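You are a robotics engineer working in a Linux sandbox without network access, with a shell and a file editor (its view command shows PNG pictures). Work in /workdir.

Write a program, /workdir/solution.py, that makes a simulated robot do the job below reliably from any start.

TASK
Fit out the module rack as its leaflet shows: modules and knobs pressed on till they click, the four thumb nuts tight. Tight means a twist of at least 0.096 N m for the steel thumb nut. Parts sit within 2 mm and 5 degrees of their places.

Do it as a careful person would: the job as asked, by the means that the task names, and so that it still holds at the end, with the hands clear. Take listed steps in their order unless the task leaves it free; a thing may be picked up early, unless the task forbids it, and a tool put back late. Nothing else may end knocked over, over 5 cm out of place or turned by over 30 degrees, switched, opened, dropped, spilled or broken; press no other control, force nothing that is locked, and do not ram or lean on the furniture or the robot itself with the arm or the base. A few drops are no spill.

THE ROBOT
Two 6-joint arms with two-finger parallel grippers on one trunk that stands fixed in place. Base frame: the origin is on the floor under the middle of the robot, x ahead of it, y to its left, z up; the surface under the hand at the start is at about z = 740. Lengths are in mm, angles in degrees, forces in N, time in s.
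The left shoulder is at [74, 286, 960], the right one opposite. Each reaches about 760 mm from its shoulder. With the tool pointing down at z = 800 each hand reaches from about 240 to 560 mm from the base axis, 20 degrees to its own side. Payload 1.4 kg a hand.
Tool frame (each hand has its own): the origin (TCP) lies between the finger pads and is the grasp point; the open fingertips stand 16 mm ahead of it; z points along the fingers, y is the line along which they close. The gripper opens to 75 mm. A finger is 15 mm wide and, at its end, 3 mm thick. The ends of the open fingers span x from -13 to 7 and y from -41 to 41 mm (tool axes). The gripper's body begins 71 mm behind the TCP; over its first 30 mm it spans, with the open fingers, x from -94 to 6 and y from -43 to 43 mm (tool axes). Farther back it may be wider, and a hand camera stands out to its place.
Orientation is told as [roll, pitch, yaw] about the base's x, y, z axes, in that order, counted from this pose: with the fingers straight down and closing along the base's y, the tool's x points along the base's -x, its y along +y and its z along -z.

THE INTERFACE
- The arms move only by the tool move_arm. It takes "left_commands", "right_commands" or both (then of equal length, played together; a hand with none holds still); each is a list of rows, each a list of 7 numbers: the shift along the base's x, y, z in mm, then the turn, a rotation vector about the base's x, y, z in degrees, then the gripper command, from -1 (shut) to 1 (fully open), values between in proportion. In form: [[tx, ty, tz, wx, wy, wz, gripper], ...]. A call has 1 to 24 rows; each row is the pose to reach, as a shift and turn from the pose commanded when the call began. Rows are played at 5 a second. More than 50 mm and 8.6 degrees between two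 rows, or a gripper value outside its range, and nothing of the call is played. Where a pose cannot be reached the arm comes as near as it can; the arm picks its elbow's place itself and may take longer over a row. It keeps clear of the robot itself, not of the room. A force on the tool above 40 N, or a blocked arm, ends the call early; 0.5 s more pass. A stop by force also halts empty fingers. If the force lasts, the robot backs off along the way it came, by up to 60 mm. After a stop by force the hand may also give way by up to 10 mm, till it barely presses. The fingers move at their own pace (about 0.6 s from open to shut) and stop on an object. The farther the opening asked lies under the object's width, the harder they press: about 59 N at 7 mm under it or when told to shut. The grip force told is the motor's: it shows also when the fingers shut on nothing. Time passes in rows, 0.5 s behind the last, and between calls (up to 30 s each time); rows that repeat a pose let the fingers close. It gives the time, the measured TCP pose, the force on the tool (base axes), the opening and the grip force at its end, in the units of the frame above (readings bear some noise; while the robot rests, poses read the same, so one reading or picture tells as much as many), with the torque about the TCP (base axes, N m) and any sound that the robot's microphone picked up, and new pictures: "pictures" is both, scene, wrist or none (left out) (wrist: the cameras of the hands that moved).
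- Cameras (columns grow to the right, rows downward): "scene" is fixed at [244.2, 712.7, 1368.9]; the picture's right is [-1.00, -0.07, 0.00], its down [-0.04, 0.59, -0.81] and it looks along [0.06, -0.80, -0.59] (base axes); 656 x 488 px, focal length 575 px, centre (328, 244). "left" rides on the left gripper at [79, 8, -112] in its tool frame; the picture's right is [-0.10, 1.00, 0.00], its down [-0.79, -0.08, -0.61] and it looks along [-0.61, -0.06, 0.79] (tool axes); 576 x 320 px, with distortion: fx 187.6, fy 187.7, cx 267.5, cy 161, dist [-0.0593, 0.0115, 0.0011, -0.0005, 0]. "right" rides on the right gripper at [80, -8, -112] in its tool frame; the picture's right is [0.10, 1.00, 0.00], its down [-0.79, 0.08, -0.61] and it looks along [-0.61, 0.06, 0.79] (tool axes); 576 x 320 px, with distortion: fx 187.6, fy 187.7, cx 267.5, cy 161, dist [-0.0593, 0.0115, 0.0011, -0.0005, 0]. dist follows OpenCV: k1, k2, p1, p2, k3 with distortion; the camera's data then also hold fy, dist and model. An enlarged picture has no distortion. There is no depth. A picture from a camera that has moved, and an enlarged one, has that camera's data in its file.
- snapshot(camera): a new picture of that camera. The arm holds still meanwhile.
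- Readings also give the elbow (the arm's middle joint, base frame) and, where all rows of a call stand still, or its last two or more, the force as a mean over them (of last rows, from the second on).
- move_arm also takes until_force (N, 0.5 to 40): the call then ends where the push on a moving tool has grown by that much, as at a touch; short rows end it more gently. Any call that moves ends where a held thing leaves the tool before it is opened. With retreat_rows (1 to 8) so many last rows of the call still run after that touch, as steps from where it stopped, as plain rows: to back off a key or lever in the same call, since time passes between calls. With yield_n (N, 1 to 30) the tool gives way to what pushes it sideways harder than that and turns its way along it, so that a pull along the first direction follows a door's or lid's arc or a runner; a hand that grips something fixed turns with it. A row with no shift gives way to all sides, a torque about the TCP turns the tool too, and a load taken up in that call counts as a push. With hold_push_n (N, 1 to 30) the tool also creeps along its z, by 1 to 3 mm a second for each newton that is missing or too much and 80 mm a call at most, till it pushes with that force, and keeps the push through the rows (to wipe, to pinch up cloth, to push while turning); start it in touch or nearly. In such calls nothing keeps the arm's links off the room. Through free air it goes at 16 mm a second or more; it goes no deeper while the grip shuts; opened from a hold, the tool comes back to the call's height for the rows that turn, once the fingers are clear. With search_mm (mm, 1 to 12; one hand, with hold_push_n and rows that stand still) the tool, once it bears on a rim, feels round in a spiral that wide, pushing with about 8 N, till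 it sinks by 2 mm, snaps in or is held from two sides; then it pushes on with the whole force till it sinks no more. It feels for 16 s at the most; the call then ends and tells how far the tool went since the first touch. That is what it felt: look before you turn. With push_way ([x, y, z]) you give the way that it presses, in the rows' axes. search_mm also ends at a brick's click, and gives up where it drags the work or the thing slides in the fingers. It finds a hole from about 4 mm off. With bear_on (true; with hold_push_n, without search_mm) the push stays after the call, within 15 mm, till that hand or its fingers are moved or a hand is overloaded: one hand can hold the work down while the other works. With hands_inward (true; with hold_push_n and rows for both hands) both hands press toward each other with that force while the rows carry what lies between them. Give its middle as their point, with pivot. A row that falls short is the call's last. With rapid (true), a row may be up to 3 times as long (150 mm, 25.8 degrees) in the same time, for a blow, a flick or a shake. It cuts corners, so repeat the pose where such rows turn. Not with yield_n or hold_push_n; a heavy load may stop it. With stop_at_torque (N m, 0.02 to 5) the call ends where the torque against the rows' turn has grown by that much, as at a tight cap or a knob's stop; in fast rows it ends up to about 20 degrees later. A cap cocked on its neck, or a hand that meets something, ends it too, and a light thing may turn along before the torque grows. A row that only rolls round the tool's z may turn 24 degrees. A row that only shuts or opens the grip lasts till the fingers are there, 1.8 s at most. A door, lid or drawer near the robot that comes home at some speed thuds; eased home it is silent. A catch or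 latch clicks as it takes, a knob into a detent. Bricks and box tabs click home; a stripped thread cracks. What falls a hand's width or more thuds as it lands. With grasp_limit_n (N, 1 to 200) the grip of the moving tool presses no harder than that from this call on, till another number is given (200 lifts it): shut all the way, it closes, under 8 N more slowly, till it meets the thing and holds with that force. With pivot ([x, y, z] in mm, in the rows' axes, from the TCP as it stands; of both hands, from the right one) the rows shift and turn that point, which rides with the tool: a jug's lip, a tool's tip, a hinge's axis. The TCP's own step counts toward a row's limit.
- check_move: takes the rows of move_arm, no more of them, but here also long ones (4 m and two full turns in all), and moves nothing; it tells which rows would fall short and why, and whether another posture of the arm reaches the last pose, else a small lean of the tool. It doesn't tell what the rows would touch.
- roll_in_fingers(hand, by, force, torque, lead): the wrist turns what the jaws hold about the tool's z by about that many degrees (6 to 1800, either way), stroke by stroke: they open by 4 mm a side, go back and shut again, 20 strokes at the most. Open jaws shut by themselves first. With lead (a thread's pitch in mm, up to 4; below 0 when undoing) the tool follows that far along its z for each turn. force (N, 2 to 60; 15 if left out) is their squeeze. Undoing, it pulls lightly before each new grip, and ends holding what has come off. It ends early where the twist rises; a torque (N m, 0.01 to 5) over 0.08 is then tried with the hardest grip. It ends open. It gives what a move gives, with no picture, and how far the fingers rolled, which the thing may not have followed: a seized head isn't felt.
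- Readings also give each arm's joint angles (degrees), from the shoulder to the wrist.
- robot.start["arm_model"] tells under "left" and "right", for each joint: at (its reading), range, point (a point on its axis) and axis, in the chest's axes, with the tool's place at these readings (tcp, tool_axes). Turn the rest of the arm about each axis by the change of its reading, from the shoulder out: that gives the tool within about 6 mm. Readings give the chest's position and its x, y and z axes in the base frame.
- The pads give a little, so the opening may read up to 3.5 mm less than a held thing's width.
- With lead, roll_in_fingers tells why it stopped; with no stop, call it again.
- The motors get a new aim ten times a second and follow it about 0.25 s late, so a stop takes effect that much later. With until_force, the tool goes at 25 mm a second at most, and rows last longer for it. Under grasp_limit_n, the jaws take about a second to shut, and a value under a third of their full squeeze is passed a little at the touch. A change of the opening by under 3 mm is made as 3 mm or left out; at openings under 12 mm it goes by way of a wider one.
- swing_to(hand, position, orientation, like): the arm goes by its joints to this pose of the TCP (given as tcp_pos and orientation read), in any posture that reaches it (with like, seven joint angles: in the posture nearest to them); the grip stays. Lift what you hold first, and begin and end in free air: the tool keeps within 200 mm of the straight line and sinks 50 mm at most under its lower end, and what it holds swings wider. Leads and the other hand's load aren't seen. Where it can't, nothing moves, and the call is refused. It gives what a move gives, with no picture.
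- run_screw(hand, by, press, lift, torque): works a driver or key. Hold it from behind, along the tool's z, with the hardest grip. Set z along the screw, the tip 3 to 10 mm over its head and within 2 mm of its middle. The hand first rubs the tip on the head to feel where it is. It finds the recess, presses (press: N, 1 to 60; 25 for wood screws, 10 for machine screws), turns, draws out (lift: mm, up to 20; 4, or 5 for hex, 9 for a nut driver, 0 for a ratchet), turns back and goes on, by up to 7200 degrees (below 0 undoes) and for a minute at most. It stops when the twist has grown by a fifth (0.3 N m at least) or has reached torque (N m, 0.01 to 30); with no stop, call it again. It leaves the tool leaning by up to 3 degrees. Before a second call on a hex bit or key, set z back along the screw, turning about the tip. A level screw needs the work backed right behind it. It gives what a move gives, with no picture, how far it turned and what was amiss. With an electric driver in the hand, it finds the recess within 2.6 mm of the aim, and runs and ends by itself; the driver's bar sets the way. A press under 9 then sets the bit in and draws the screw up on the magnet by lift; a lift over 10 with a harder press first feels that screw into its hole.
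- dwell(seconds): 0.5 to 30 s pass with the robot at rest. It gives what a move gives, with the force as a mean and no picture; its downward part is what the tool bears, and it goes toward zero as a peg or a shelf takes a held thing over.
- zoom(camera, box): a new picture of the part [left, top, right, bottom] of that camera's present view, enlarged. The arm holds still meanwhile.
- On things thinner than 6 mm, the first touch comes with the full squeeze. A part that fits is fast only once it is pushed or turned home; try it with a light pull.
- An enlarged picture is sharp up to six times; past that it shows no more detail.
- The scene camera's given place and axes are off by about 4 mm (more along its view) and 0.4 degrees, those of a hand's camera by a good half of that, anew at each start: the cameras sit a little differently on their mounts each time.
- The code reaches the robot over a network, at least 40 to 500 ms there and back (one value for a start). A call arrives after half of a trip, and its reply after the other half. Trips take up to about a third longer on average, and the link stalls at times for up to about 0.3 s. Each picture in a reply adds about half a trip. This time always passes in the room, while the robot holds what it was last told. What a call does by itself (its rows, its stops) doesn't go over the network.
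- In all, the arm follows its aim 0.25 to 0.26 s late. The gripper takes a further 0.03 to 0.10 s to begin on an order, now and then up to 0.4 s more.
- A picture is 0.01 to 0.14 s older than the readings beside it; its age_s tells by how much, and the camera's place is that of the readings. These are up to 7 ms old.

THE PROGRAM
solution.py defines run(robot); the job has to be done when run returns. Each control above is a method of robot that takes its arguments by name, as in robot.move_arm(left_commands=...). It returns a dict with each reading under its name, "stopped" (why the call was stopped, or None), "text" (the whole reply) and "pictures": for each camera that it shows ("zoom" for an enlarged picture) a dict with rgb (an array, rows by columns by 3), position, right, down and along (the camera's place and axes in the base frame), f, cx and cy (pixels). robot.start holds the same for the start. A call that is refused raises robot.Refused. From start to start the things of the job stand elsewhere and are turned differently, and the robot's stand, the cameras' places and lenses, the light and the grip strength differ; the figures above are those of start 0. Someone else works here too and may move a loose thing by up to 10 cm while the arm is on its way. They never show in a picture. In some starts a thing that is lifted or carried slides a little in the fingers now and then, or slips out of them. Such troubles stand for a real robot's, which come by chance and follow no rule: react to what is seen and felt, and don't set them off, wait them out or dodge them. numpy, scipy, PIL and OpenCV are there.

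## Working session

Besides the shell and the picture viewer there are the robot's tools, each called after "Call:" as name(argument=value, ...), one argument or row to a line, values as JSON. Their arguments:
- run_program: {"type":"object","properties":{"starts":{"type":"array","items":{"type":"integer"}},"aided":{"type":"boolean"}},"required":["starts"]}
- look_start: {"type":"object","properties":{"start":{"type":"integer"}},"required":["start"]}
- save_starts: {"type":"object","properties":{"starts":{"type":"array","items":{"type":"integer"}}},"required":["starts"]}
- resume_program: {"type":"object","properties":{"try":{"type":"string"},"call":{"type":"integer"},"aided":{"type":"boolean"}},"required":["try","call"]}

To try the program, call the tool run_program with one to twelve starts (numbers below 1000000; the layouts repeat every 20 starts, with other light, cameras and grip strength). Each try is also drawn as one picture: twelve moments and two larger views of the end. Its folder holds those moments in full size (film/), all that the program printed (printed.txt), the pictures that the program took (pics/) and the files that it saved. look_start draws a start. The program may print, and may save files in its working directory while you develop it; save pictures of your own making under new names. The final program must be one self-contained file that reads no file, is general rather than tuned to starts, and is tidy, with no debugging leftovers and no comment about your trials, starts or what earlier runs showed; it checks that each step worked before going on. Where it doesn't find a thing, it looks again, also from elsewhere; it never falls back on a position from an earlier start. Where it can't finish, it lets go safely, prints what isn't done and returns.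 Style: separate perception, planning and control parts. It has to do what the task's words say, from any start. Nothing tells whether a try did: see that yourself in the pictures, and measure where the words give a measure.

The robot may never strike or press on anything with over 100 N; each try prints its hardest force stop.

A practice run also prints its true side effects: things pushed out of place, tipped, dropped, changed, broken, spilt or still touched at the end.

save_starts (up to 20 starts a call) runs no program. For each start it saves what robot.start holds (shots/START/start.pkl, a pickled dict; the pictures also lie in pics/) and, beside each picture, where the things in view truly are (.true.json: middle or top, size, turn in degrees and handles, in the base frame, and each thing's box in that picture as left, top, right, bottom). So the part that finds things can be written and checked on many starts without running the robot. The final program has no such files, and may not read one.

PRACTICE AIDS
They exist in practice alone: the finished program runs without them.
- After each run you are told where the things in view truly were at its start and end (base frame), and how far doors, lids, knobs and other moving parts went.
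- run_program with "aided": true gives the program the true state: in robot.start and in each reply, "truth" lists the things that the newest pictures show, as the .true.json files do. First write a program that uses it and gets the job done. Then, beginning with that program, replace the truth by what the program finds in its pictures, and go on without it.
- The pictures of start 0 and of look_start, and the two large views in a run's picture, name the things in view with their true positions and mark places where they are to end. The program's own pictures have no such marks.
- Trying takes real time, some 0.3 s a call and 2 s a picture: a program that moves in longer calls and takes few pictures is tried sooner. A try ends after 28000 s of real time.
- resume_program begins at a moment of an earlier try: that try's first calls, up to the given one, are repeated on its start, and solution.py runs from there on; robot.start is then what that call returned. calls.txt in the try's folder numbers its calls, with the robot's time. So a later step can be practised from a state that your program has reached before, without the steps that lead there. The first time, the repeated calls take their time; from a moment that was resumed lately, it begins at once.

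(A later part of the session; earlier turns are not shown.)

```bash
cd /workdir && cat src/p9_job.py
```

```text
# ======================================================================================================
# Control: handling the parts
# ======================================================================================================

def closeness(thing):
    """How many times a picture of a thing between the fingers is enlarged."""
    return 4 if thing.round else 2


def squared_up(thing, grasp):
    """The pose in the tool of a thing that the pads have just centred and squared up."""
    planned, now = grasp.held[:3, :3], thing.local[:3, :3]
    swing = rotvec(turn_onto(planned[:, 2], now[:, 2]) if thing.round else now @ planned.T)[1]
    return pose(carry(thing.local, grasp.centre) * [1, 0, 1], rot(swing * EY) @ planned) @ pose(-grasp.centre)


class Handler:
    """Takes loose parts up and sets them down."""

    LIGHT_GRIP = 12.0       # N; a hard squeeze would shoot a round part out from between the fingertips

    def __init__(self, world, scout):
        self.world, self.scout = world, scout
        self.grasp, self.origin = None, None        # how the last part was taken up, and from which pose

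    def pick(self, thing, grasp):
        """Takes a part up in a pinch, which squares it up between the pads."""
        world, arm = self.world, self.reach_for(thing, grasp)
        self.close_on(arm, thing, grasp, 3.5, Arm.FULL_GRIP)
        local = squared_up(thing, grasp)
        world.put(thing, local, spread((1.0, 0.4, 0.8), (0.7, 1.5, 0.7), local[:3, :3] @ grasp.centre), arm.hand)
        self.scout.look(arm, world.middle(thing), closeness(thing))
        arm.rise()
        self.check_hold(arm, thing)
        return arm

    def snatch(self, thing, grasp):
        """Brings a part to a free place in a grip that holds by friction alone."""
        arm = self.reach_for(thing, grasp)
        self.close_on(arm, thing, grasp, grasp.width / 2, self.LIGHT_GRIP if thing.round else Arm.FULL_GRIP)
        self.world.loosen(thing, 1.5, 5)
        self.scout.track(arm, thing, self.world.middle(thing), closeness(thing))
        self.empty_hands()

    def reach_for(self, thing, grasp):
        """Brings the open fingers down round a part."""
        world, scout = self.world, self.scout
        on_thing = inverse(world.pose(thing)) @ grasp.tool

        def tool(height=0.0):
            return raised(world.pose(thing) @ on_thing, height)

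        thing.misses.append(grasp.tool)
        arm = scout.use(grasp.hand)
        arm.rise()
        arm.open_to(grasp.opening)
        arm.travel(arm.above(tool()))
        scout.confirm(arm, thing, 3 if thing.round else 2)
        arm.go(tool(HOVER))
        scout.confirm(arm, thing, closeness(thing))
        arm.settle(tool(HOVER), 2.0, 1)
        scout.album, aim = [], np.zeros(3)
        for rise in (HOVER, 10, 10, 10):
            arm.dip(shifted(tool(), aim), rise, 1.0)
            miss = (arm.pose - tool())[:3, 3]
            if miss[2] > 15:
                thing.sure = False
                raise Setback(f"something keeps the fingers from the {thing}")
            if np.linalg.norm(miss[:2]) < 2.8 and -3 < miss[2] < 1.8:
                break
            aim = np.clip(aim - 0.7 * miss, -3, 3)
        return arm

    def close_on(self, arm, thing, grasp, leeway, force):
        world = self.world
        self.grasp, self.origin = grasp, world.pose(thing)
        arm.work_fingers(0.0, 5 if force == Arm.FULL_GRIP else 9, force)
        if abs(arm.opening - grasp.width) > leeway:
            thing.sure = False
            arm.work_fingers(grasp.opening)
            raise Setback(f"the fingers did not close on the {thing} as planned")
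        thing.misses, thing.fallen = thing.misses[:-1], False
        world.hand_over(thing, arm.hand)

    def check_hold(self, arm, thing, point=None, times=None):
        """Looks at a held thing, and at what lies round a point; it has to sit in the fingers much as planned."""
        if arm.opening < self.grasp.width / 2:
            raise Setback(f"the {thing} has slipped out")
        self.scout.track(arm, thing, self.world.middle(thing) if point is None else point, times or closeness(thing))
        planned, now = self.grasp.held, thing.local
        turn = angle_between(planned[:3, 2], now[:3, 2]) if thing.round else np.linalg.norm(twist_to(planned, now)[3:])
        if turn > 12 * DEG or np.linalg.norm(carry(now, self.grasp.centre) - carry(planned, self.grasp.centre)) > 10:
            raise Setback(f"the {thing} has shifted in the fingers")

    def set_down(self, arm, thing, target):
        world = self.world

        def tool(height=0.0):
            return shifted(target, height * EZ) @ inverse(thing.local)

        arm.travel(arm.above(tool()))
        self.scout.track(arm, thing, (world.middle(thing) + target[:3, 3]) / 2, 2)
        arm.go(tool(16))
        self.scout.track(arm, thing, world.middle(thing), closeness(thing))
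        for depth in (3.0, 6.0):
            arm.dip(tool(), 10, depth)
            if (arm.pose - tool())[2, 3] < 2.0:
                break
        arm.work_fingers(arm.opening + RELEASE[False])
        world.hand_over(thing, None)
        thing.sure, self.scout.refuted = False, []
        arm.rise()

    def empty_hands(self):
        """Takes the hands up, and sets down at a free place what they still hold."""
        world = self.world
        for hand, arm in self.scout.arms.items():
            thing = world.held(hand)
            arm.rise()
            if thing and arm.opening < self.grasp.width / 2:
                self.scout.note_fall(thing)
            elif thing:
                self.scout.track(arm, thing, world.middle(thing), closeness(thing))
                planner, grasp = Planner(world, thing, None, hand), self.grasp._replace(held=thing.local)
                move = planner.aside([grasp]) or planner.as_taken(grasp, self.origin[:3, :3])
                self.set_down(arm, thing, move.target if move else self.origin)


class HoleOdds:
    """Where a hole may lie round the place at which it is seen, given the landings that missed it."""

    GRID = level_shifts(3.5, 0.35)[:, :2]
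    CAPTURE, SCATTER = 0.7, 0.7

    def __init__(self):
        squares = (self.GRID ** 2).sum(1)
        self.odds = np.exp(-0.5 * squares / 0.7 ** 2) + 0.03 * np.exp(-0.5 * squares / 1.8 ** 2)

    def missed(self, landing):
        self.odds *= 1 - 0.7 * np.exp(-(np.linalg.norm(self.GRID - landing, axis=1) / self.CAPTURE) ** 4)

    def best_aim(self):
        squares = ((self.GRID[:, None] - self.GRID) ** 2).sum(2)
        return self.GRID[(np.exp(-0.5 * squares / self.SCATTER ** 2) @ self.odds).argmax()]


class Mounting:
    """Puts one held part on its seat. The arm is too coarse to hit it at once, so it taps till the part sinks in."""

    RISE, DEPTH, TAPS = 6.0, 7.0, 45

    def __init__(self, handler, arm, thing, seat, target):
        self.handler, self.world, self.arm, self.thing, self.seat = handler, handler.world, arm, thing, seat
        turn = self.world.pose(seat.base)[:3, :3].T @ target[:3, :3]
        self.local = seat.local @ pose(R=rots(2, np.arctan2(turn[1, 0], turn[0, 0]) * thing.round))

    def seated(self):
        return self.world.pose(self.seat.base) @ self.local

    def tool(self, height, offset=(0.0, 0.0)):
        """The pose of the tool that holds the part so high over its seat, and so far beside it."""
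        return shifted(self.seated(), (*offset, height)) @ inverse(self.thing.local)

    def gap(self):
        return (self.world.pose(self.thing) - self.seated())[:3, 3]

    def look(self, times=None):
        mouth = self.seated()[:3, 3] + self.seat.entry * EZ
        self.handler.check_hold(self.arm, self.thing, (mouth + self.world.middle(self.thing)) / 2, times)
        if self.seat.base.doubts > 1:
            raise Setback(f"the {self.seat.base} is not where it was last seen")

    def press(self, height, *forces):
        self.arm.press(self.tool(height), self.seated()[:3, 3] + height * EZ, *forces)

    def carry_out(self):
        """Leaves the part on its seat; tells whether it clicked home."""
        arm, thing, entry = self.arm, self.thing, self.seat.entry
        arm.travel(arm.above(self.tool(entry)))
        self.look(2)
        arm.go(self.tool(entry + 14))
        self.look()
        arm.go(self.tool(entry + self.RISE))
        self.look()
        arm.clicked()
        self.tap_in()
        try:
            return thing.kind != "nut" and push_till_click(arm, self.tool(0.0), self.seated()[:3, 3], thing)
        finally:
            height = max(self.gap()[2], 0.0)
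            self.world.put(thing, shifted(self.local, height * EZ), spread((0.3, 0.3, 1.5), 0.2), self.seat.base)
            arm.work_fingers(arm.opening + RELEASE[True])

    def find_level(self):
        """The height at which a round part stands on its shaft or stud, felt by setting it down beside the hole."""
        beside = 3.5 * unit(self.arm.pose[:2, 1])
        for offset in (beside, -beside, 1.5 * beside):
            self.arm.dip(self.tool(self.seat.entry, offset), self.RISE, self.DEPTH)
            if 1.8 < np.linalg.norm(self.gap()[:2]) < 7:
                break
        self.world.felt(self.thing, self.seat.base, self.gap()[2] - self.seat.entry + 0.3)
        return self.look_again(self.gap()[2])

    def look_again(self, level):
        """Lifts the part off a level for another look; returns that level as it is then reckoned."""
        self.arm.go(self.tool(level + self.RISE))
        before = self.gap()[2]
        self.look()
        change = self.gap()[2] - before
        return level + change if abs(change) < 1.5 else level

    def tap_in(self):
        arm, thing = self.arm, self.thing
        levels = [self.find_level() if thing.round else self.seat.entry]
        hole, drift = HoleOdds(), np.zeros(2)
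        for tap in range(1, self.TAPS + 1):
            aim, level = hole.best_aim(), np.median(levels[-3:])
            arm.dip(self.tool(level, aim - drift), self.RISE, self.DEPTH if thing.round else 18.0)
            landing, height = self.gap()[:2], self.gap()[2]
            if level - height > (1.5 if thing.round else 6.0) and self.goes_on(level):
                return
            hole.missed(landing)
            drift = np.clip(drift + max(1 / (tap + 1), 0.25) * (landing - aim), -4, 4)
            if not thing.round:
                self.look_again(level)
            elif height > level + 3 or tap % 14 == 0:
                self.look_again(max(height, level))
                levels = [self.find_level()]
            elif tap % 7 == 0:
                levels = [self.look_again(level)]
            elif height > level - 1.5:
                levels.append(height)
        raise Setback(f"the {thing} does not find its seat")

    def goes_on(self, level):
        """Whether the part, having sunk a little, goes on down under a light push."""
        if self.thing.kind == "module":
            self.arm.go(self.tool(4.0), 6.0, free=False)
            self.press(4.0, 4.0)
            return self.gap()[2] < 7.5
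        if self.thing.kind != "nut":
            self.press(level - self.seat.entry + 3.0, 3.0)
            return level - self.gap()[2] > 5.5
        if level - self.gap()[2] < 2.5:
            self.press(level - 3.5, 3.0)
        if level - self.gap()[2] < 2.5:
            return False
        self.start_thread()
        return level - self.gap()[2] > 2.7

    def start_thread(self):
        """Turns a nut that has sunk on its stud, pushing lightly, as far as the hand can."""
        arm, world = self.arm, self.world
        centre, start = pose(world.pose(self.thing)[:3, 3]), self.tool(self.gap()[2], self.gap()[:2])
        tools = centre @ poses_of(0.0, rots(2, -np.arange(6, 151, 6) * DEG)) @ inverse(centre) @ start
        costs = crowded(effort(world, arm.hand, tools, 20), world, terrain_of(world), arm.hand, tools, STROKE_OPENING)
        count = np.argmin(np.append(np.isfinite(costs), False))
        arm.follow([arm.joints_at(shifted(T, -5 * EZ)) for T in tools[:count]], free=False)
        arm.press(arm.pose, centre[:3, 3], 1.0)


def push_till_click(arm, tool, point, thing):
    """Presses at a point of a part ever harder, taking the load off each time; tells whether it clicked."""
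    with contextlib.suppress(Setback):          # an arm that stops has given all it can, and takes the load off itself
        for force in (14, 20, 26, 31) if thing.round else (21, 26, 31):
            arm.press(tool, point, force, 0.0)
            if arm.clicked():
                return True
    return arm.clicked()


class Finisher:
    """Checks the parts that sit on their seats, and pushes home those that have not clicked."""

    def __init__(self, world, scout):
        self.world, self.scout = world, scout

    def height(self, arm, thing, seat, times):
        """How high a part is seen to sit over its seat."""
        world = self.world
        world.loosen(thing, (0, 0, 0.6), 0)
        if self.scout.look(arm, world.middle(thing), times)[1].get(thing, 1.0) < POOR_MATCH:
            thing.doubts += 1
        return thing.local[2, 3] - seat.local[2, 3]

    def inspect(self, arm, thing, seat, clicked):
        """Takes the hand off a part that it has pressed on, and sees whether that is home."""
        arm.go(shifted(arm.pose, 24 * EZ), 7.0)
        self.world.loosen(self.world.rack, (0.5, 0.5, 0), (0, 0, 0.2))
        height = self.height(arm, thing, seat, closeness(thing))
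        thing.fitted = clicked and not thing.doubts
        if thing.doubts and not clicked:
            self.world.forget(thing)
        return height

    def push(self, thing, seat):
        """Pushes a part home with the shut fingertips."""
        world = self.world
        top = np.array([0.0 if thing.round else HANDLE_X, 0.0, thing.shape.high[2]])
        plan = plan_push(world, thing, carry(world.pose(thing), top))
        if plan is None:
            raise Setback(f"no finger gets at the {thing}")
        arm, on_thing = self.scout.use(plan[0]), inverse(world.pose(thing)) @ plan[1]
        arm.rise()
        arm.open_to(0.0)
        arm.travel(arm.above(plan[1]))
        self.height(arm, thing, seat, 2)
        arm.settle(shifted(world.pose(thing) @ on_thing, 10 * EZ), 1.5, 3)
        arm.dip(world.pose(thing) @ on_thing, 8, 4)
        clicked = push_till_click(arm, arm.pose, carry(arm.pose, FINGERTIP_Z * EZ), thing)
        arm.open_to(LOOKING_WIDTH)
        if self.inspect(arm, thing, seat, clicked) < 1.0 and thing.found:
            thing.fitted = True


class Tightening:
    """Turns a nut that sits on its stud, stroke by stroke, till it is tight."""

    GRIP = 30.0             # N, while the nut runs freely
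    TWIST = 0.18            # N m, at which the last stroke ends

    def __init__(self, finisher, nut, seat):
        self.finisher, self.world, self.nut, self.seat = finisher, finisher.world, nut, seat
        plan = plan_strokes(self.world, nut, seat)
        if plan is None:
            raise Setback("no hand can turn the thumb nut")
        self.arm, self.on_seat = finisher.scout.use(plan[0]), inverse(self.world.pose(seat.base) @ seat.local) @ plan[1]

    def tools(self, lift=0.0):
        """The tool poses of a stroke round the nut at its present height."""
        return pose(self.world.pose(self.nut)[:3, 3] + lift * EZ, self.world.pose(self.seat.base)[:3, :3]) @ self.on_seat

    def approach(self):
        arm = self.arm
        arm.rise()
        arm.open_to(STROKE_OPENING)
        arm.travel(arm.above(self.tools()[0]))
        arm.go(self.tools(20)[0])
        self.finisher.height(arm, self.nut, self.seat, 4)
        arm.settle(self.tools(20)[0], 2.0, 1)
        arm.go(self.tools()[0], 5.0)

    def height(self):
        """Brings the open fingers round the nut, and sees how far it still has to go."""
        self.arm.settle(self.tools()[0], 3.0, 2)
        height = self.finisher.height(self.arm, self.nut, self.seat, 5)
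        if self.nut.doubts > 3:
            self.world.forget(self.nut)
            raise Setback("the thumb nut is not on its stud")
        return height

    def turn(self, push, rows, **options):
        """Shuts the fingers and turns through one stroke, in so many rows for each of its steps."""
        arm = self.arm
        aside = pose((np.clip((inverse(self.tools()[0]) @ arm.pose)[0, 3], -3, 3), 0, 0))
        path = [arm.joints_at(T @ aside) for T in self.tools(-push)]
        arm.open_to(0.0)
        arm.follow([q for a, b in zip(path, path[1:]) for q in np.linspace(a, b, rows + 1)[1:]], 5, False, **options)

    def turn_back(self):
        self.arm.open_to(STROKE_OPENING)
        self.arm.follow([self.arm.joints_at(T) for T in self.tools()[::-1]], 3, grasp_limit_n=Arm.FULL_GRIP, rapid=True)

    def run_down(self):
        """Turns the nut in quick strokes till it has come down on its panel, or sinks no more."""
        heights, window = [self.height()], 1 + 42 // (len(self.on_seat) - 1)
        while heights[-1] > 0.3 and (len(heights) <= window or heights[-1 - window] - heights[-1] > 0.5):
            self.turn(5.0 * (heights[-1] > 4), 1, grasp_limit_n=self.GRIP, rapid=True)
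            self.turn_back()
            heights.append(self.height())

    def pull_tight(self):
        """Makes a slow stroke with the hardest grip; tells whether the full twist stopped it at once."""
        arm, start = self.arm, self.arm.pose
        try:
            self.turn(0.0, 3, grasp_limit_n=Arm.FULL_GRIP, stop_at_torque=self.TWIST)
        except Setback:
            tight = "torque" in str(arm.reply["stopped"]) and abs(twist_to(start, arm.pose)[5]) < 30 * DEG
            arm.work_fingers(STROKE_OPENING)
            self.approach()
            return tight
        self.turn_back()
        return False

    def carry_out(self):
        """The nut counts as tight once it has withstood the full twist twice on end, down on its panel."""
        self.approach()
        self.run_down()
        withstood = 0
        for _ in range(7):
            withstood = withstood + 1 if self.pull_tight() else 0
            height = self.height()
            if withstood == 2:
                self.nut.fitted = height < 1.2
                return


# ======================================================================================================
# The job
# ======================================================================================================

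# The leaflet's steps; each names the parts that it puts on, by kind and by the colour of their module.
STEPS = [[("module", "red"), ("module", "blue")], [("module", "yellow"), ("module", "green")],
         *([(kind, colour) for colour in COLOURS] for kind in ("nut", "large", "small"))]


def attempt(action):
    """Tells whether an action went through without a setback."""
    try:
        action()
    except Setback as setback:
        print(f"Setback: {setback}.")
        return False
    return True


class Job:
    ROUNDS, TRIES = 2, 12

    def __init__(self, robot):
        start = robot.start
        self.world = World({hand: inverse(tool_reading(start, hand)) @ camera_pose(start["pictures"][hand]) for hand in HANDS})
        self.scout = Scout(self.world, {hand: Arm(robot, self.world, hand) for hand in HANDS})
        self.handler, self.finisher = Handler(self.world, self.scout), Finisher(self.world, self.scout)
        self.scene, self.done = start["pictures"]["scene"], set()

    def carry_out(self):
        for action in (lambda: self.scout.prepare(self.scene), self.scout.take_stock):
            if not any(attempt(action) for _ in range(3)):
                return
        for step in STEPS:
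            for _, item in itertools.product(range(self.ROUNDS), step):
                if item not in self.done and self.fit(*item):
                    self.done.add(item)
            if not self.done.issuperset(step):
                return

    def candidates(self, kind, colour):
        world = self.world
        if kind != "nut":
            return [thing for thing in world.parts if (thing.kind, thing.colour) == (kind, colour)]
        return [nut for nut in world.nuts if nut.parent is not world.rack or abs(nut.local[1, 3] - SLOT_Y[colour]) < 10]

    def fit(self, kind, colour):
        """Works on one part till it is home; tells whether that succeeded."""
        def next_move():
            self.handler.empty_hands()
            if self.world.rack.doubts > 1:
                self.scout.regain_bearings()
            thing = self.scout.locate(self.candidates(kind, colour))
            self.advance(thing, seat_of(self.world, thing, colour))

        for _ in range(self.TRIES):
            attempt(next_move)
            if any(thing.fitted for thing in self.candidates(kind, colour)):
                return True
        return False

    def advance(self, thing, seat):
        """Makes the next move with a part."""
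        world, handler, finisher = self.world, self.handler, self.finisher
        if thing.parent is seat.base:
            return Tightening(finisher, thing, seat).carry_out() if thing.kind == "nut" else finisher.push(thing, seat)
        move = Planner(world, thing, seat, self.scout.hand).next_move()
        if move is None:
            return self.make_room(thing, seat)
        snatch = plan_snatch(world, thing, move.grasp.cost)
        if snatch:
            handler.snatch(thing, snatch)
        elif move.final:
            arm = handler.pick(thing, move.grasp)
            clicked = Mounting(handler, arm, thing, seat, move.target).carry_out()
            finisher.inspect(arm, thing, seat, clicked)
        else:
            handler.set_down(handler.pick(thing, move.grasp), thing, move.target)

    def make_room(self, thing, seat):
        """For a part that no hand can pinch: moves a neighbour out of its way, or else snatches the part away."""
        world, scout, handler, place = self.world, self.scout, self.handler, self.world.middle(thing)
        neighbour = plan_clearing(world, thing, seat, scout.hand)
        if neighbour:
            keep_clear = Shape().cylinder(0, 0, 110, (0, 40), "any").done(30), pose((*place[:2], TABLE_Z))
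            move = Planner(world, scout.locate([neighbour]), None, scout.hand, keep_clear=[keep_clear]).aside()
            if move:
                return handler.set_down(handler.pick(neighbour, move.grasp), neighbour, move.target)
        snatch = plan_snatch(world, thing) if thing.found else None
        if snatch is None:
            scout.refuted.append(place)
            world.forget(thing)
            raise Setback(f"no hand can bring the {thing} to its place")
        handler.snatch(thing, snatch)

    def leave(self):
        """Lets go of everything, takes the hands away and tells what is not done."""
        for action in (self.handler.empty_hands, *(arm.park for arm in self.scout.arms.values())):
            attempt(action)
        missing = [f"{kind} ({colour})" for step in STEPS for kind, colour in step if (kind, colour) not in self.done]
        print(f"Not done: {', '.join(missing)}." if missing else "The rack is fitted out.")


def run(robot):
    job = Job(robot)
    try:
        job.carry_out()
    finally:
        job.leave()
```

```bash
cd /workdir && cat src/p0_geom.py && cat tmp/pl.py && cat tmp/gap2.py tmp/gap3.py
```

```text
"""Fits out the module rack as its leaflet shows.

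Sections: geometry and kinematics, shapes of the things, perception, planning, control, and the job.
Lengths are in mm and angles in radians, unless a name or a comment says degrees. A pose is a 4 x 4 matrix.
"""
import contextlib
import copy
import functools
import itertools
from collections import namedtuple

import cv2
import numpy as np
from scipy.spatial.transform import Rotation

# ======================================================================================================
# Geometry and kinematics
# ======================================================================================================

DEG = np.pi / 180
EX, EY, EZ = np.eye(3)
HANDS = ("left", "right")
SIDE = {"left": 1.0, "right": -1.0}


def rot(vector):
    return cv2.Rodrigues(np.asarray(vector, float))[0]


def rotvec(matrix):
    return Rotation.from_matrix(matrix).as_rotvec()


def unit(v):
    return v / (np.linalg.norm(v, axis=-1, keepdims=True) + 1e-12)


def pose(p=(0, 0, 0), R=np.eye(3)):
    T = np.eye(4)
    T[:3, :3], T[:3, 3] = R, p
    return T


def inverse(T):
    return pose(-T[:3, :3].T @ T[:3, 3], T[:3, :3].T)


def carry(T, points):
    return np.asarray(points, float) @ T[:3, :3].T + T[:3, 3]


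def carry_all(poses, points):
    return points @ poses[:, :3, :3].transpose(0, 2, 1) + poses[:, None, :3, 3]


def poses_of(points, axes):
    poses = np.tile(np.eye(4), (len(axes), 1, 1))
    poses[:, :3, :3], poses[:, :3, 3] = axes, points
    return poses


def shifted(T, shift):
    """A pose, or a stack of them, moved without turning."""
    T = T.copy()
    T[..., :3, 3] += shift
    return T


def nudged(T, twist):
    """The pose shifted by twist[:3] and turned about its own origin by twist[3:], both in the outer axes."""
    return pose(T[:3, 3] + twist[:3], rot(twist[3:]) @ T[:3, :3])


def twist_to(A, B):
    return np.r_[B[:3, 3] - A[:3, 3], rotvec(B[:3, :3] @ A[:3, :3].T)]


def skew(v):
    return np.array([[0, -v[2], v[1]], [v[2], 0, -v[0]], [-v[1], v[0], 0]])


def lever(offset):
    """Turns a twist about one point into the same twist about a point that lies offset from it."""
    M = np.eye(6)
    M[:3, 3:] = -skew(offset)
    return M


def angle_between(a, b):
    return np.arccos(np.clip(unit(a) @ unit(b), -1, 1))


def turn_onto(a, b):
    """The shortest turn that takes direction a to direction b."""
    axis = np.cross(a, b)
    if np.linalg.norm(axis) < 1e-9:
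        axis = np.cross(a, EX if abs(unit(a)[0]) < 0.9 else EY)
    return rot(unit(axis) * angle_between(a, b))


def wrapped(angle):
    return (angle + np.pi) % (2 * np.pi) - np.pi


def rots(axis, angles):
    """Turns about one coordinate axis (0, 1 or 2), for an array of angles."""
    angles = np.asarray(angles, float)
    i, j = (axis + 1) % 3, (axis + 2) % 3
    R = np.zeros(angles.shape + (3, 3))
    R[..., axis, axis] = 1
    R[..., i, i] = R[..., j, j] = np.cos(angles)
    R[..., j, i] = np.sin(angles)
    R[..., i, j] = -R[..., j, i]
    return R


TOOL_DOWN = np.diag([-1.0, 1.0, -1.0])
TOOL_ON_WRIST = np.array([[0, 0, 1.0], [0, 1, 0], [-1, 0, 0]])
TCP_FROM_WRIST = np.array([44.0, 0.0, 166.3])
SHOULDER_OUT, SHOULDER_Z, UPPER_ARM, FOREARM, FOREARM_RISE, WRIST = 20.0, 960.0, 264.0, 245.0, 60.0, 74.0
# The joint ranges, less a reserve; the elbow is kept short of full stretch.
JOINT_LOW = np.array([-140, -84, -66, -86, -84, -115]) * DEG
JOINT_HIGH = np.array([140, 114, 82, 86.5, 84, 115]) * DEG
EASY_LOW = np.array([-140, -84, -58, -86, -84, -115]) * DEG     # the readings of a nearly straight arm are unreliable


def tool_axes(yaw, tilt):
    """Tool axes with a level closing line. A positive tilt lowers the camera's side of the hand."""
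    return rots(2, yaw) @ rots(1, -np.asarray(tilt, float)) @ TOOL_DOWN


def arm_base(hand):
    return np.array([60.0, 300.0 * SIDE[hand], 0.0])


def joint_frames(hand, q):
    """A point on each joint's axis, the axes, and the tool's pose."""
    turn = rots(2, q[0])
    upper, fore, wrist = (turn @ rots(1, a) for a in np.cumsum(q[1:4]))
    hand_axes = wrist @ rots(2, q[4])
    R = hand_axes @ rots(0, q[5]) @ TOOL_ON_WRIST
    foot = arm_base(hand) + SHOULDER_Z * EZ
    shoulder = foot + SHOULDER_OUT * turn[:, 0]
    elbow = shoulder + UPPER_ARM * upper[:, 2]
    fore_end = elbow + fore @ [FOREARM, 0, FOREARM_RISE]
    centre = fore_end + WRIST * wrist[:, 0]
    points = np.array([foot, shoulder, elbow, fore_end, centre, centre])
    axes = np.array([EZ, turn[:, 1], turn[:, 1], turn[:, 1], wrist[:, 2], hand_axes[:, 0]])
    return points, axes, pose(centre + R @ TCP_FROM_WRIST, R)


def forward(hand, q):
    return joint_frames(hand, q)[2]


def jacobian(hand, q):
    points, axes, T = joint_frames(hand, q)
    return np.hstack([np.cross(axes, T[:3, 3] - points), axes]).T


def joints_for(hand, T):
    """Joint angles for one tool pose or a stack of them; NaN where the arm is too short."""
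    R = T[..., :3, :3]
    centre = T[..., :3, 3] - R @ TCP_FROM_WRIST - arm_base(hand)
    q0 = np.arctan2(centre[..., 1], centre[..., 0])
    M = rots(2, -q0) @ R @ TOOL_ON_WRIST.T
    pitch = np.arctan2(-M[..., 2, 0], M[..., 0, 0])
    pitch = np.where(pitch < -np.pi / 2, pitch + 2 * np.pi, pitch)
    out = np.hypot(centre[..., 0], centre[..., 1]) - WRIST * np.cos(pitch) - SHOULDER_OUT
    up = centre[..., 2] + WRIST * np.sin(pitch) - SHOULDER_Z
    lower = np.hypot(FOREARM, FOREARM_RISE)
    cosine = (out ** 2 + up ** 2 - UPPER_ARM ** 2 - lower ** 2) / (2 * UPPER_ARM * lower)
    bend = np.arccos(np.where(np.abs(cosine) <= 1, cosine, np.nan))
    q1 = np.arctan2(out, up) - np.arctan2(lower * np.sin(bend), UPPER_ARM + lower * np.cos(bend))
    q2 = bend + np.arctan2(FOREARM_RISE, FOREARM) - np.pi / 2
    return np.stack([q0, q1, q2, pitch - q1 - q2, np.arcsin(np.clip(M[..., 1, 0], -1, 1)),
                     np.arctan2(-M[..., 1, 2], M[..., 1, 1])], -1)


def joint_room(q, low=JOINT_LOW):
    """How far the nearest joint is from its end; negative out of reach."""
    return np.nan_to_num(np.minimum(q - low, JOINT_HIGH - q).min(-1), nan=-1.0)

exec(open('/workdir/tmp/t4.py').read().split("if __name__")[0])
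def true_world(s,variant=0):
    st=pickle.load(open(f'/workdir/shots/{s}/start.pkl','rb'))
    w=World({h:inverse(readpose(st,h))@camera_pose(st['pictures'][h]) for h in HANDS})
    for h in HANDS: w.arm_moved(h,PARKED*[SIDE[h],1,1,1,1,1])
    c=np.eye(6)*1e-4; w.put(w.rack,pose((*RACKS[s],750)),c); w.site=w.pose(w.rack); w.put(w.board,pose((RACKS[s][0]-60,RACKS[s][1],750)),c); nuts=iter(w.nuts)
    for t in truth_of(s):
        n=t['name'].split()
        if n[-1]=='module': th=w.modules[n[0]]; R=rots(2,(t['yaw']+90)*DEG)@rots(0,-t['tilt']*DEG)
        elif n[-1] in('knob','nut'):
            th=next(nuts) if n[-1]=='nut' else [k for k in w.knobs if (k.kind,k.colour)==(n[0],n[1])][0]
            yaw=t['yaw']+90*variant
            if 20<t['tilt']<60: yaw=(-90 if abs(t['centre'][0]-RACKS[s][0]+225)<15 else 0)
            R=rots(2,yaw*DEG)@rots(0,t['tilt']*DEG)
        else: continue
        T=pose(np.array(t['centre'])-R@th.shape.middle,R); w.put(th,T,c)
    return w
def desc(m):
    if m is None: return "NOPLACE"
    g=m.grasp; R=g.tool[:3,:3]; T=m.target@inverse(g.held)
    return f"{g.hand[0]}{m.cost:.0f}/{g.cost:.0f}(t{np.arcsin(-R[2,0])/DEG:.0f} r{np.arcsin(R[2,1])/DEG:.0f} w{g.width:.0f}+{g.opening-g.width:.0f}>t{np.arcsin(-T[2,0])/DEG:.0f}{'' if m.final else ' @%d,%d'%tuple(m.target[:2,3])+'a%d'%round(np.arccos(np.clip(m.target[2,2],-1,1))/DEG)})"
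if __name__=='__main__':
  for s in map(int,sys.argv[2:]):
    w=true_world(s,int(sys.argv[1])); rng=np.random.default_rng(0); hand='left'; t0=time.time(); out=[]; n=0
    jobs=[(w.modules[c],c) for c in COLOURS]+list(zip(sorted(w.nuts,key=lambda n:-w.pose(n)[1,3] if n.found else 0),COLOURS))+[(k,k.colour) for k in w.knobs]
    for th,c in jobs:
        if not th.found: out.append(f'{th}:unknown'); continue
        seat=seat_of(w,th,c); d=[]; p0=w.middle(th)
        if not seat.base.found or (seat.base is not w.rack and not seat.base.fitted): continue
        for k in range(5):
            m=Planner(w,th,seat,hand).next_move()
            sn=plan_snatch(w,th,m.grasp.cost if m else np.inf)
            if sn:
                mv=Planner(w,th,None,sn.hand); mv=mv.aside([sn]) or mv.as_taken(sn,w.pose(th)[:3,:3])
                d.append('SNATCH%.1f/%s '%(sn.cost,m and round(m.grasp.cost,1))+desc(mv)); n+=1
                r=min(rests(th),key=lambda r:abs(r.turn[2,2]-mv.target[2,2]) if th.round else np.abs(r.turn[2]-mv.target[2,:3]).sum())
                w.put(th,resting(th.shape,turn_onto(mv.target[:3,:3]@(r.turn[2] if not th.round else mv.target[2,:3]),EZ)@mv.target[:3,:3],carry(mv.target,th.shape.middle),750),np.eye(6)); continue
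            if m is None: d.append('NONE'); break
            d.append(desc(m)); hand=m.grasp.hand; n+=1
            if m.final: w.put(th,seat.local,np.eye(6),seat.base); th.fitted=True; break
            r=min(rests(th),key=lambda r:np.abs(r.turn[2]-m.target[2,:3]).sum()); w.put(th,resting(th.shape,m.target[:3,:3]@r.turn.T@r.settled,carry(m.target,th.shape.middle),750),np.eye(6))
        if th.kind=='nut' and th.fitted:
            r=plan_strokes(w,th,seat)
            if r is None or len(r[1])<11: d.append('strokes %s'%(r and len(r[1])))
        if len(d)>1 or m is None or m.cost>8: out.append(f'{th}{p0.round().astype(int)}: '+' '.join(d))
    print(s,RACKS[s],'moves',n,'cpu %.0f'%(time.time()-t0)); print('\n'.join('    '+o for o in out),flush=True)
exec(open('/workdir/tmp/gap.py').read().split("\nif __name__")[0])
def scan(w,th,hand,n=400000):
    u=w.rng.uniform; terr=terrain_of(w,[th]); mid=w.middle(th); ax=w.pose(th)[:3,2]
    heading,spin=u(-np.pi,np.pi,(2,n)); axes=rots(2,heading)@rots(1,np.arccos(u(0.35,1,n)))@rots(2,spin)@TOOL_DOWN
    al=np.abs(axes[:,:,1]@ax); axes=axes[(al<0.3)|(al>0.95)]
    pads=np.c_[u(-4,4,len(axes)),np.zeros(len(axes)),u(10,15,len(axes))]
    tools=poses_of(mid-np.einsum('nij,nj->ni',axes,pads),axes); e=effort(w,hand,tools,HOVER); ok=np.isfinite(e); tools,pads,e=tools[ok],pads[ok],e[ok]
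    width=np.where(np.abs(tools[:,:3,1]@ax)>0.9,12.8,18.3)
    room=np.zeros(len(tools))
    for wd in (12.8,18.3): room[width==wd]=terr.room(tools[width==wd],hand_points(w.mount(hand),wd+10))
    print('  ',hand,'reachable',len(tools),'free',(room>0).sum())
    sc=np.where(room>0,e+ROOM_COST[np.searchsorted((0,*Terrain.MARGINS),room)]+(np.maximum(4-(16-pads[:,2]),0))**2*0.6+(np.maximum(np.abs(pads[:,0])-2,0))**2*0.5+(np.minimum(np.abs(tools[:,:3,1]@ax),np.sqrt(1-(tools[:,:3,1]@ax)**2))/0.25)**2,np.inf)
    for k in np.argsort(sc)[:3]:
        if np.isfinite(sc[k]): print('      %.1f e%.1f room %.1f'%(sc[k],e[k],room[k]),hp(tools[k]),'depth %.1f x %.1f w%.0f'%(16-pads[k,2],pads[k,0],width[k]))
for s,x,y,a,yaw in CASES:
    w=world_with(s); th=max(w.nuts,key=lambda n:w.middle(n)[0]); place(w,th,x,y,a,yaw); print(s,x,y,a,yaw)
    for hand in HANDS: scan(w,th,hand)
exec(open('/workdir/tmp/gap.py').read().split("\nif __name__")[0])
for s in map(int,sys.argv[2:]):
    w=true_world(s,int(sys.argv[1])); w0=w
    for c in COLOURS:
        th=w.modules[c]; seat=seat_of(w,th,c); w.put(th,seat.local,np.eye(6),seat.base); th.fitted=True
    for th in w.nuts+w.knobs:
        if not th.found: continue
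        p=Planner(w,th,seat_of(w,th,th.colour or 'red'),'left'); gs=sorted(p.grasps('left')+p.grasps('right'),key=lambda g:g.cost)
        if gs and gs[0].cost<5: continue
        g=plan_snatch(w,th)
        print(s,th,w.middle(th).round(),(w.middle(th)-w.site[:3,3]).round()[:2],'a%.0f'%(np.arccos(w.pose(th)[2,2])/DEG),'pinch',gs and '%.1f %s'%(gs[0].cost,hp(gs[0].tool)),'| snatch',g and '%.1f %s %s w%.0f'%(g.cost,g.hand,hp(g.tool),g.width),*(((16-depth(w,th,g)[:,2]).round(1),depth(w,th,g)[:,0].round(1)) if g else ()),flush=True)
```

```bash
cd /workdir && ls -d runs/*_start{12,52,112,252,54,114,134,254} 2>/dev/null; for d in $(ls -d runs/*_start{12,52,112,252,54,114,134,254} 2>/dev/null); do echo == $d; tail -n 3 $d/printed.txt | cut -c1-200; done; cat src/p7_arm.py
```

```text
runs/005_start12
runs/007_start12
runs/021_start52
runs/021_start54
runs/024_start112
runs/024_start114
runs/028_start112
runs/028_start134
runs/032_start112
runs/033_start252
runs/033_start254
== runs/005_start12
RACK None dict_keys(['red module', 'large red knob', 'small red knob', 'steel thumb nut', 'blue module', 'large blue knob', 'small blue knob', 'yellow module', 'large yellow knob', 'small yellow knob'
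== runs/007_start12
r 1208 [ 463.06 -306.3   935.56] need 0.13 [0.29 0.44] [ 0.56  0.56  0.37 -0.   -0.07  0.09] miss 1.0
r 1208 [ 199.57 -186.13  935.07] need 0.11 [0.8  0.64] [ 0.69 -0.26  0.39 -0.02  0.26 -0.  ] miss 2.5
rack [512.1  -30.67 750.07  -0.03   0.03  -0.82] board [-59.96  -0.43  -0.17   0.06  -0.04   0.15] cpu 8.526057911
== runs/021_start52
== runs/021_start54
== runs/024_start112
[24] Setback: the left hand does not see the rack.
[26] Not done: module (red), module (blue), module (yellow), module (green), nut (red), nut (blue), nut (yellow), nut (green), large (red), large (blue), large (yellow), large (green), small (red), sm
== runs/024_start114
[794] Setback: the thumb nut is not to be seen.
[819] Setback: no hand can bring the thumb nut to its place.
ABORT
== runs/028_start112
[722] Setback: the green module is not to be seen.
[774] Setback: the green module is not to be seen.
ABORT
== runs/028_start134
[956] The rack is fitted out.
== runs/032_start112
[1503] Setback: the thumb nut is not to be seen.
[1620] Setback: the thumb nut is not to be seen.
ABORT
== runs/033_start252
[989] Setback: no hand can bring the yellow large knob to its place.
[1015] Setback: the yellow large knob is not to be seen.
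ABORT
== runs/033_start254
[763] Setback: no hand can bring the thumb nut to its place.
[765] Setback: no hand can bring the thumb nut to its place.
ABORT


# ======================================================================================================
# Control: arms and cameras
# ======================================================================================================

class Setback(Exception):
    """A step did not work out; it may be tried anew."""


def tool_reading(reply, hand):
    turn = Rotation.from_euler("xyz", reply[f"{hand}_orientation"], degrees=True).as_matrix()
    return pose(reply[f"{hand}_tcp_pos"], turn @ TOOL_DOWN)


class Arm:
    """Moves one hand to true poses, making up for the arm's errors and for the friction in its joints."""

    FRICTION = np.array([0.3, 0.7, 0.55, 0.45, 0.45, 0.4]) * DEG     # how far a joint trails its command
    STIFFNESS = np.array([80, 80, 80, 10, 10, 10]) * 1e3             # N mm for each radian that it is held back
    WIDEST, FULL_GRIP = 75.0, 200.0

    def __init__(self, robot, world, hand):
        self.robot, self.world, self.hand, self.errors = robot, world, hand, world.errors[hand]
        self.white = None
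        self.grip = 1.0
        self.sounds = []
        self.read(robot.start)
        self.aim = self.q.copy()            # the joint angles last commanded
        self.aim_known = True
        self.slack = np.zeros(6)            # the middle of the range of commands over which each joint sticks

    @property
    def q(self):
        return self.world.joints[self.hand]

    @property
    def pose(self):
        return self.world.pose(self.hand)

    def call(self, name, **arguments):
        try:
            return getattr(self.robot, name)(**arguments)
        except self.robot.Refused as refusal:
            raise Setback(f"{name} was refused: {refusal}") from refusal

    def read(self, reply):
        self.reply, self.opening = reply, reply[f"{self.hand}_opening"]
        self.sounds.append(str(reply.get("heard") or ""))
        self.note(tool_reading(reply, self.hand))

    def note(self, reading):
        q = joints_for(self.hand, reading)
        if np.isnan(q).any():
            told = np.array(self.reply[f"{self.hand}_joint angles"]) - [0, 0, 0, 90, 0, 90, 0]
            q = told[[0, 1, 3, 4, 5, 6]] * [-SIDE[self.hand], 1, 1, 1, SIDE[self.hand], -SIDE[self.hand]] * DEG
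        self.world.arm_moved(self.hand, q)

    def clicked(self):
        """Whether something has clicked home since this was last asked."""
        sounds, self.sounds = " ".join(self.sounds), []
        return "snap" in sounds or "click" in sounds

    def send(self, aims, **options):
        """Plays joint commands as rows."""
        pace = 3.0 if options.get("rapid") else 1.35
        aims = [q for a, b in zip([self.aim, *aims], aims) for q in joint_steps(self.hand, [a, b], pace) or [b]]
        for first in range(0, len(aims), 24):
            origin, batch = forward(self.hand, self.aim), aims[first:first + 24]
            twists = [twist_to(origin, forward(self.hand, q)) for q in batch]
            rows = [[float(v) for v in (*twist[:3], *twist[3:] / DEG, self.grip)] for twist in twists]
            self.read(self.call("move_arm", **{f"{self.hand}_commands": rows}, **options))
            trouble = self.reply["stopped"] or next((self.reply[key] for key in self.reply if "reach" in key), None)
            if trouble:
                self.aim, self.aim_known = self.q + self.slack, False
                raise Setback(f"the {self.hand} arm stopped: {trouble}")
            self.aim = batch[-1]

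    def regain_aim(self):
        """After a stop the commanded pose is unknown; a swing to where the hand is makes it known again."""
        q = np.clip(self.q, JOINT_LOW, JOINT_HIGH)
        T = forward(self.hand, q)
        turn = Rotation.from_matrix(T[:3, :3] @ TOOL_DOWN.T).as_euler("xyz", degrees=True)
        with contextlib.suppress(Setback):
            self.read(self.call("swing_to", hand=self.hand, position=T[:3, 3].tolist(), orientation=turn.tolist(),
                                like=self.reply[f"{self.hand}_joint angles"]))
            self.aim, self.aim_known, self.slack = q, True, np.zeros(6)

    def leads(self, path):
        """The commands that make the joints follow a path of readings in spite of their friction."""
        lead, aims = np.clip(self.aim - self.q - self.slack, -self.FRICTION, self.FRICTION), []
        for before, q in zip([self.q, *path], path):
            lead = np.clip(lead + 4 * (q - before), -self.FRICTION, self.FRICTION)
            aims.append(q + self.slack + lead)
        return aims

    def follow(self, path, wait=0, free=True, **options):
        """Goes along a path of readings, after some rows of rest.

        In free air it then waits for the arm to stop swaying, and learns how the joints trail.
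        """
        if len(path) == 0:
            return
        before, aims = self.q, self.leads(path)
        self.send([self.aim] * wait + aims + aims[-1:] * (4 if free else 1), **options)
        if free:
            moved = (np.abs(self.q - before) > 0.08 * DEG) & (np.abs(aims[-1] - path[-1] - self.slack) > 0.99 * self.FRICTION)
            slack, trail = self.slack + 0.5 * moved * (path[-1] - self.q), self.aim - self.q
            self.slack = np.clip(np.clip(slack, trail - 1.4 * self.FRICTION, trail + 1.4 * self.FRICTION), -4 * DEG, 4 * DEG)

    def joints_at(self, T):
        q = self.errors.joints(T, self.world.sense[self.hand])
        if joint_room(q) < -2 * DEG:
            raise Setback(f"the {self.hand} arm does not reach that pose")
        return q

    def line(self, start, T, pace):
        """Readings along the straight line between two true poses, pace mm a row."""
        twist = twist_to(start, T)
        count = int(np.ceil(max(np.linalg.norm(twist[:3]) / pace, np.linalg.norm(twist[3:]) / (3 * DEG), 1)))
        return [self.joints_at(nudged(start, twist * k / count)) for k in range(1, count + 1)]

    def go(self, T, pace=10.0, free=True):
        self.follow(self.line(self.pose, T, pace), free=free)

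    def settle(self, T, within, tries):
        """Goes to a pose again as long as it is missed by more than so many mm."""
        for _ in range(tries):
            if np.linalg.norm((self.pose - T)[:3, 3]) > within:
                self.go(T)

    def dip(self, T, rise, depth):
        """Lifts the hand to rise above a pose and lets it down gently, at most to depth below it."""
        top = raised(T, rise)
        up = self.line(self.pose, top, 8.0)
        self.follow(up + up[-1:] + self.line(top, shifted(T, -depth * EZ), 3.5), free=False)

    def press(self, T, point, *forces):
        """Pushes down at a point with about so many N in turn, while something keeps the tool near a pose."""
        q = self.joints_at(T)
        reach = lever(point - T[:3, 3]) @ jacobian(self.hand, q)
        give = reach[2] * (1 / self.STIFFNESS + self.errors.values[ArmErrors.FLEX] / 1000)
        goals = [q + self.slack - force * give for force in forces]
        self.send([aim for a, b in zip([self.aim, *goals], goals) for aim in (*np.linspace(a, b, 4)[1:], b, b)])

    def points(self):
        """Points on the hand and on what it holds."""
        held, width = self.world.held(self.hand), max(self.opening, (self.grip + 1) / 2 * self.WIDEST)
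        return np.vstack([hand_points(self.world.mount(self.hand), width), *([carry(held.local, held.shape.skin)] if held else [])])

    def above(self, T):
        """The pose over another from which the hand can travel, or the highest that it reaches."""
        lift = terrain_of(self.world).lift_needed(T[None], self.points())[0]
        for height in np.linspace(max(lift, 0), 0, 12):
            if joint_room(self.errors.joints(raised(T, height)), EASY_LOW if height > 1.5 * HOVER else JOINT_LOW) > 0:
                break
        return raised(T, height)

    def rise(self):
        top = self.above(self.pose)
        if top[2, 3] > self.pose[2, 3] + 8:
            start = raised(self.pose, min(20, top[2, 3] - self.pose[2, 3]))
            self.follow(self.line(self.pose, start, 7.0) + self.line(start, top, 20.0))
        if not self.aim_known:
            self.regain_aim()

    def travel(self, T):
        """Goes to a true pose over everything in the way."""
        self.travel_by_joints(self.joints_at(T))

    def travel_by_joints(self, goal):
        self.rise()
        self.follow(plan_way(self.errors, terrain_of(self.world), self.q, goal, self.points()))

    def park(self):
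        goal = PARKED * [SIDE[self.hand], 1, 1, 1, 1, 1]
        if np.abs(goal - self.q).max() > 5 * DEG:
            self.travel_by_joints(goal)

    def open_to(self, width):
        """Sets the opening that the fingers take from the next row on."""
        self.grip = float(np.clip(2 * width / self.WIDEST - 1, -1, 1))

    def work_fingers(self, width, rows=4, force=FULL_GRIP):
        self.open_to(width)
        self.send([self.aim] * rows, grasp_limit_n=force)

    def snapshot(self):
        data = self.call("snapshot", camera=self.hand)["pictures"][self.hand]
        if self.white is None:
            self.white = white_of(data["rgb"])
        return self.take_in(data)

    def zoom(self, towards, times):
        """An enlarged picture round a direction, given as tangents of angles from the camera's axis."""
        lens = self.robot.start["pictures"][self.hand]
        size = np.array(lens["rgb"].shape[1::-1])
        half = size / (2 * times)
        middle = np.clip([lens["cx"], lens["cy"]] + lens["f"] * towards * (1 - 0.05 * min(towards @ towards, 2)),
                         half, size - half)
        box = [int(v) for v in (*middle - half, *middle + half)]
        return self.take_in(self.call("zoom", camera=self.hand, box=box)["pictures"]["zoom"])

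    def take_in(self, data):
        self.note(camera_pose(data) @ inverse(self.world.mounts[self.hand]))
        picture = Picture(data, self.white)
        picture.T, picture.hand = self.world.camera(self.hand), (hand_shape(self.opening), self.pose)
        return picture
```

```bash
cd /workdir && sed -n 95,206p src/p1_shape.py
```

```text
            enter = np.where((enter <= leave) & (enter > 0), enter, np.inf)
        return enter.min(1), enter.argmin(1)

    def edge_points(self, eye, spacing):
        """Points on the edges that face the eye, their tangents, and the step from a sharp edge to its fillet."""
        points, tangents, steps = [np.zeros((0, 3))], [np.zeros((0, 3))], [np.zeros((0, 3))]
        for line in self.lines:
            a, b, n1, n2, fillet = line[:3], line[3:6], line[6:9], line[9:12], line[12]
            facing, length = (int(n1 @ (eye - a) > 0) + int(n2 @ (eye - a) > 0)), np.linalg.norm(b - a)
            count = int(length / spacing)
            if facing == 0 or count == 0 or (facing == 2 and fillet > 0):
                continue
            p = a + np.outer((np.arange(count) + 0.5) / count, b - a)
            outward = unit(np.cross(b - a, eye - a))
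            outward *= np.sign(outward @ (n1 + n2))
            points.append(p)
            tangents.append(np.tile((b - a) / length, (count, 1)))
            steps.append(np.tile(fillet * (outward - n1 - n2), (count, 1)))
        for x, y, radius, z in self.rings:
            angles = np.linspace(0, 2 * np.pi, max(8, int(9 * radius / spacing)), endpoint=False)
            outward = np.c_[np.cos(angles), np.sin(angles), 0 * angles]
            points.append([x, y, z] + radius * outward)
            tangents.append(outward @ skew(EZ).T)
            steps.append(0 * outward)
        for x, y, radius, z0, z1 in self.flanks:
            count = max(1, int(1.4 * (z1 - z0) / spacing))
            heights = z0 + (z1 - z0) * (np.arange(count) + 0.5) / count
            toward = np.arctan2(eye[1] - y, eye[0] - x)
            half = np.arccos(min(1.0, radius / np.hypot(eye[0] - x, eye[1] - y)))
            for a in (toward - half, toward + half):
                points.append([x + radius * np.cos(a), y + radius * np.sin(a), 0] + np.outer(heights, EZ))
                tangents.append(np.tile(EZ, (count, 1)))
                steps.append(np.zeros((count, 3)))
        return np.vstack(points), np.vstack(tangents), np.vstack(steps)


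TABLE_Z, BOARD_Z = 740.0, 750.0
COLOURS = ("red", "blue", "yellow", "green")
SLOT_Y = dict(zip(COLOURS, (63.0, 21.0, -21.0, -63.0)))
SEAT_Z, STUD_TOP = 12.7, 74.0                                      # in the rack, above the board
PANEL_Z, SHAFT_TOP, HOLE_X, HANDLE_X = 53.0, 66.5, -60.0, 7.0      # in a module, from the middle of its underside
KNOB_Z, SHAFT_X = 54.8, {"large": -26.0, "small": 46.0}
RADIUS = {"large": 10.6, "small": 7.75, "nut": 9.15}
HEIGHT = {"large": 17.3, "small": 17.3, "nut": 12.8}
BOARD_HALF = np.array([164.4, 319.3])
# Cross-sections of a finger from its root to its tip: x0, x1, y0, y1 (outward from the pad) and z.
FINGER = np.array([[-90, 5.2, 4.35, 26.8, -65], [-54, 5.3, 2.3, 21.8, -45], [-34, 5.4, 0.5, 12.9, -25],
                   [-21.4, 5.3, -0.25, 6.7, -8], [-13.5, 5.4, -0.3, 5, 4], [-6, 5.7, 0.2, 2.5, 15]])
FINGERTIP_Z, FINGERTIP_HALF, GRIP_POINT = 16.0, 6.2, np.array([-1.0, 0.0, 11.0])       # in the tool frame


def module_shape(colour):
    shape = Shape().box((-67.8, 67.8), (-20.1, 20.1), (50.1, PANEL_Z), colour)
    shape.box((-49.75, 49.75), (-18.6, 18.6), (6.1, 50.1), colour)
    for k in (-1, 1):
        shape.block((*sorted((21 * k, 48 * k)), -16.8, 16.8, 0), (*sorted((19 * k, 49.75 * k)), -18.6, 18.6, 6.1), colour)
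    shape.box((HANDLE_X - 3.9, HANDLE_X + 3.9), (-12.9, 12.9), (PANEL_Z, 72.9), "steel", fillet=1.5)
    print_z = (PANEL_Z - 0.1, PANEL_Z + 0.03)
    shape.cylinder(HOLE_X, 0, 3.35, print_z, "any", ["top"])
    for x, dial in ((SHAFT_X["large"], 15.45), (SHAFT_X["small"], 13.45)):
        shape.cylinder(x, 0, dial, print_z, "dark", ["top"])
        shape.cylinder(x, 0, 4.6, (PANEL_Z, KNOB_Z), "steel", ["top"])
        shape.cylinder(x, 0, 3.0, (KNOB_Z, 65.3), "steel", ["top", "flank"])
    return shape.done()


def rack_shape():
    shape = Shape().box((-50.9, 50.9), (-84, 84), (0, 10), "grey", "none")
    for k in (-1, 1):
        shape.box((-70.9, 70.9), (84 * k, 98 * k), (4.8, 65.4), "brown", fillet=2)
        shape.box((50.9 * k, 68.8 * k), (-84, 84), (0, 62), "grey")
    for y in (-42, 0, 42):
        shape.box((-50.9, 50.9), (y - 1.5, y + 1.5), (0, 58), "grey", "top")
    for colour, y in SLOT_Y.items():
        shape.cylinder(HOLE_X, y, 2.2, (62, STUD_TOP), "steel", ["top", "flank"])
        shape.box((-69.2, -68.8), (y - 16.1, y + 16.1), (44, 58), colour, "front")
        shape.box((-18, 18), (y - 11.8, y + 11.8), (10, 16.8), "green", "top")
    return shape.done()


def knob_shape(size, colour):
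    radius, height = RADIUS[size], HEIGHT[size]
    shape = Shape().cylinder(0, 0, radius, (0, height - 1.25), colour)
    shape.cylinder(0, 0, radius - 1.25, (height - 1.25, height - 0.1), colour, [])
    shape.cylinder(0, 0, 0.615 * radius, (height - 0.1, height), "steel", ["top"])
    return shape.cylinder(0, 0, 3.2, (-0.03, 0), "dark", ["bottom"]).done()


def nut_shape():
    shape = Shape().cylinder(0, 0, RADIUS["nut"], (3.6, HEIGHT["nut"]), "steel")
    shape.cylinder(0, 0, 6.6, (0, 3.6), "steel", ["flank", "bottom"])
    return shape.cylinder(0, 0, 2.5, (-0.03, HEIGHT["nut"] + 0.03), "any", ["top", "bottom"]).done()


def board_shape():
    x, y = np.outer(BOARD_HALF, [-1, 1])
    shape = Shape().box(x, y, (-0.1, 0), "grey", "top").box(x, y, (-10, -0.1), "any", "none")
    return shape.box((-200, 220), (-345, 345), (-40, -10), "wood", "none").done()


def finger_blocks(shape, opening, sides=(-1, 1), sections=slice(None)):
    for k in sides:
        cuts = [(x0, x1, *sorted((k * (opening / 2 + y0), k * (opening / 2 + y1))), z)
                for x0, x1, y0, y1, z in FINGER[sections]]
        for root, tip in zip(cuts, cuts[1:]):
            shape.block(root, tip, "dark", "all" if root[4] > -30 else "none", fillet=1e-3)
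    return shape


def hand_shape(opening):
    """The gripper as its own camera sees it."""
    return finger_blocks(Shape(), opening).box((-94, 12), (-46, 46), (-101, -66), "dark", "none").done()
```

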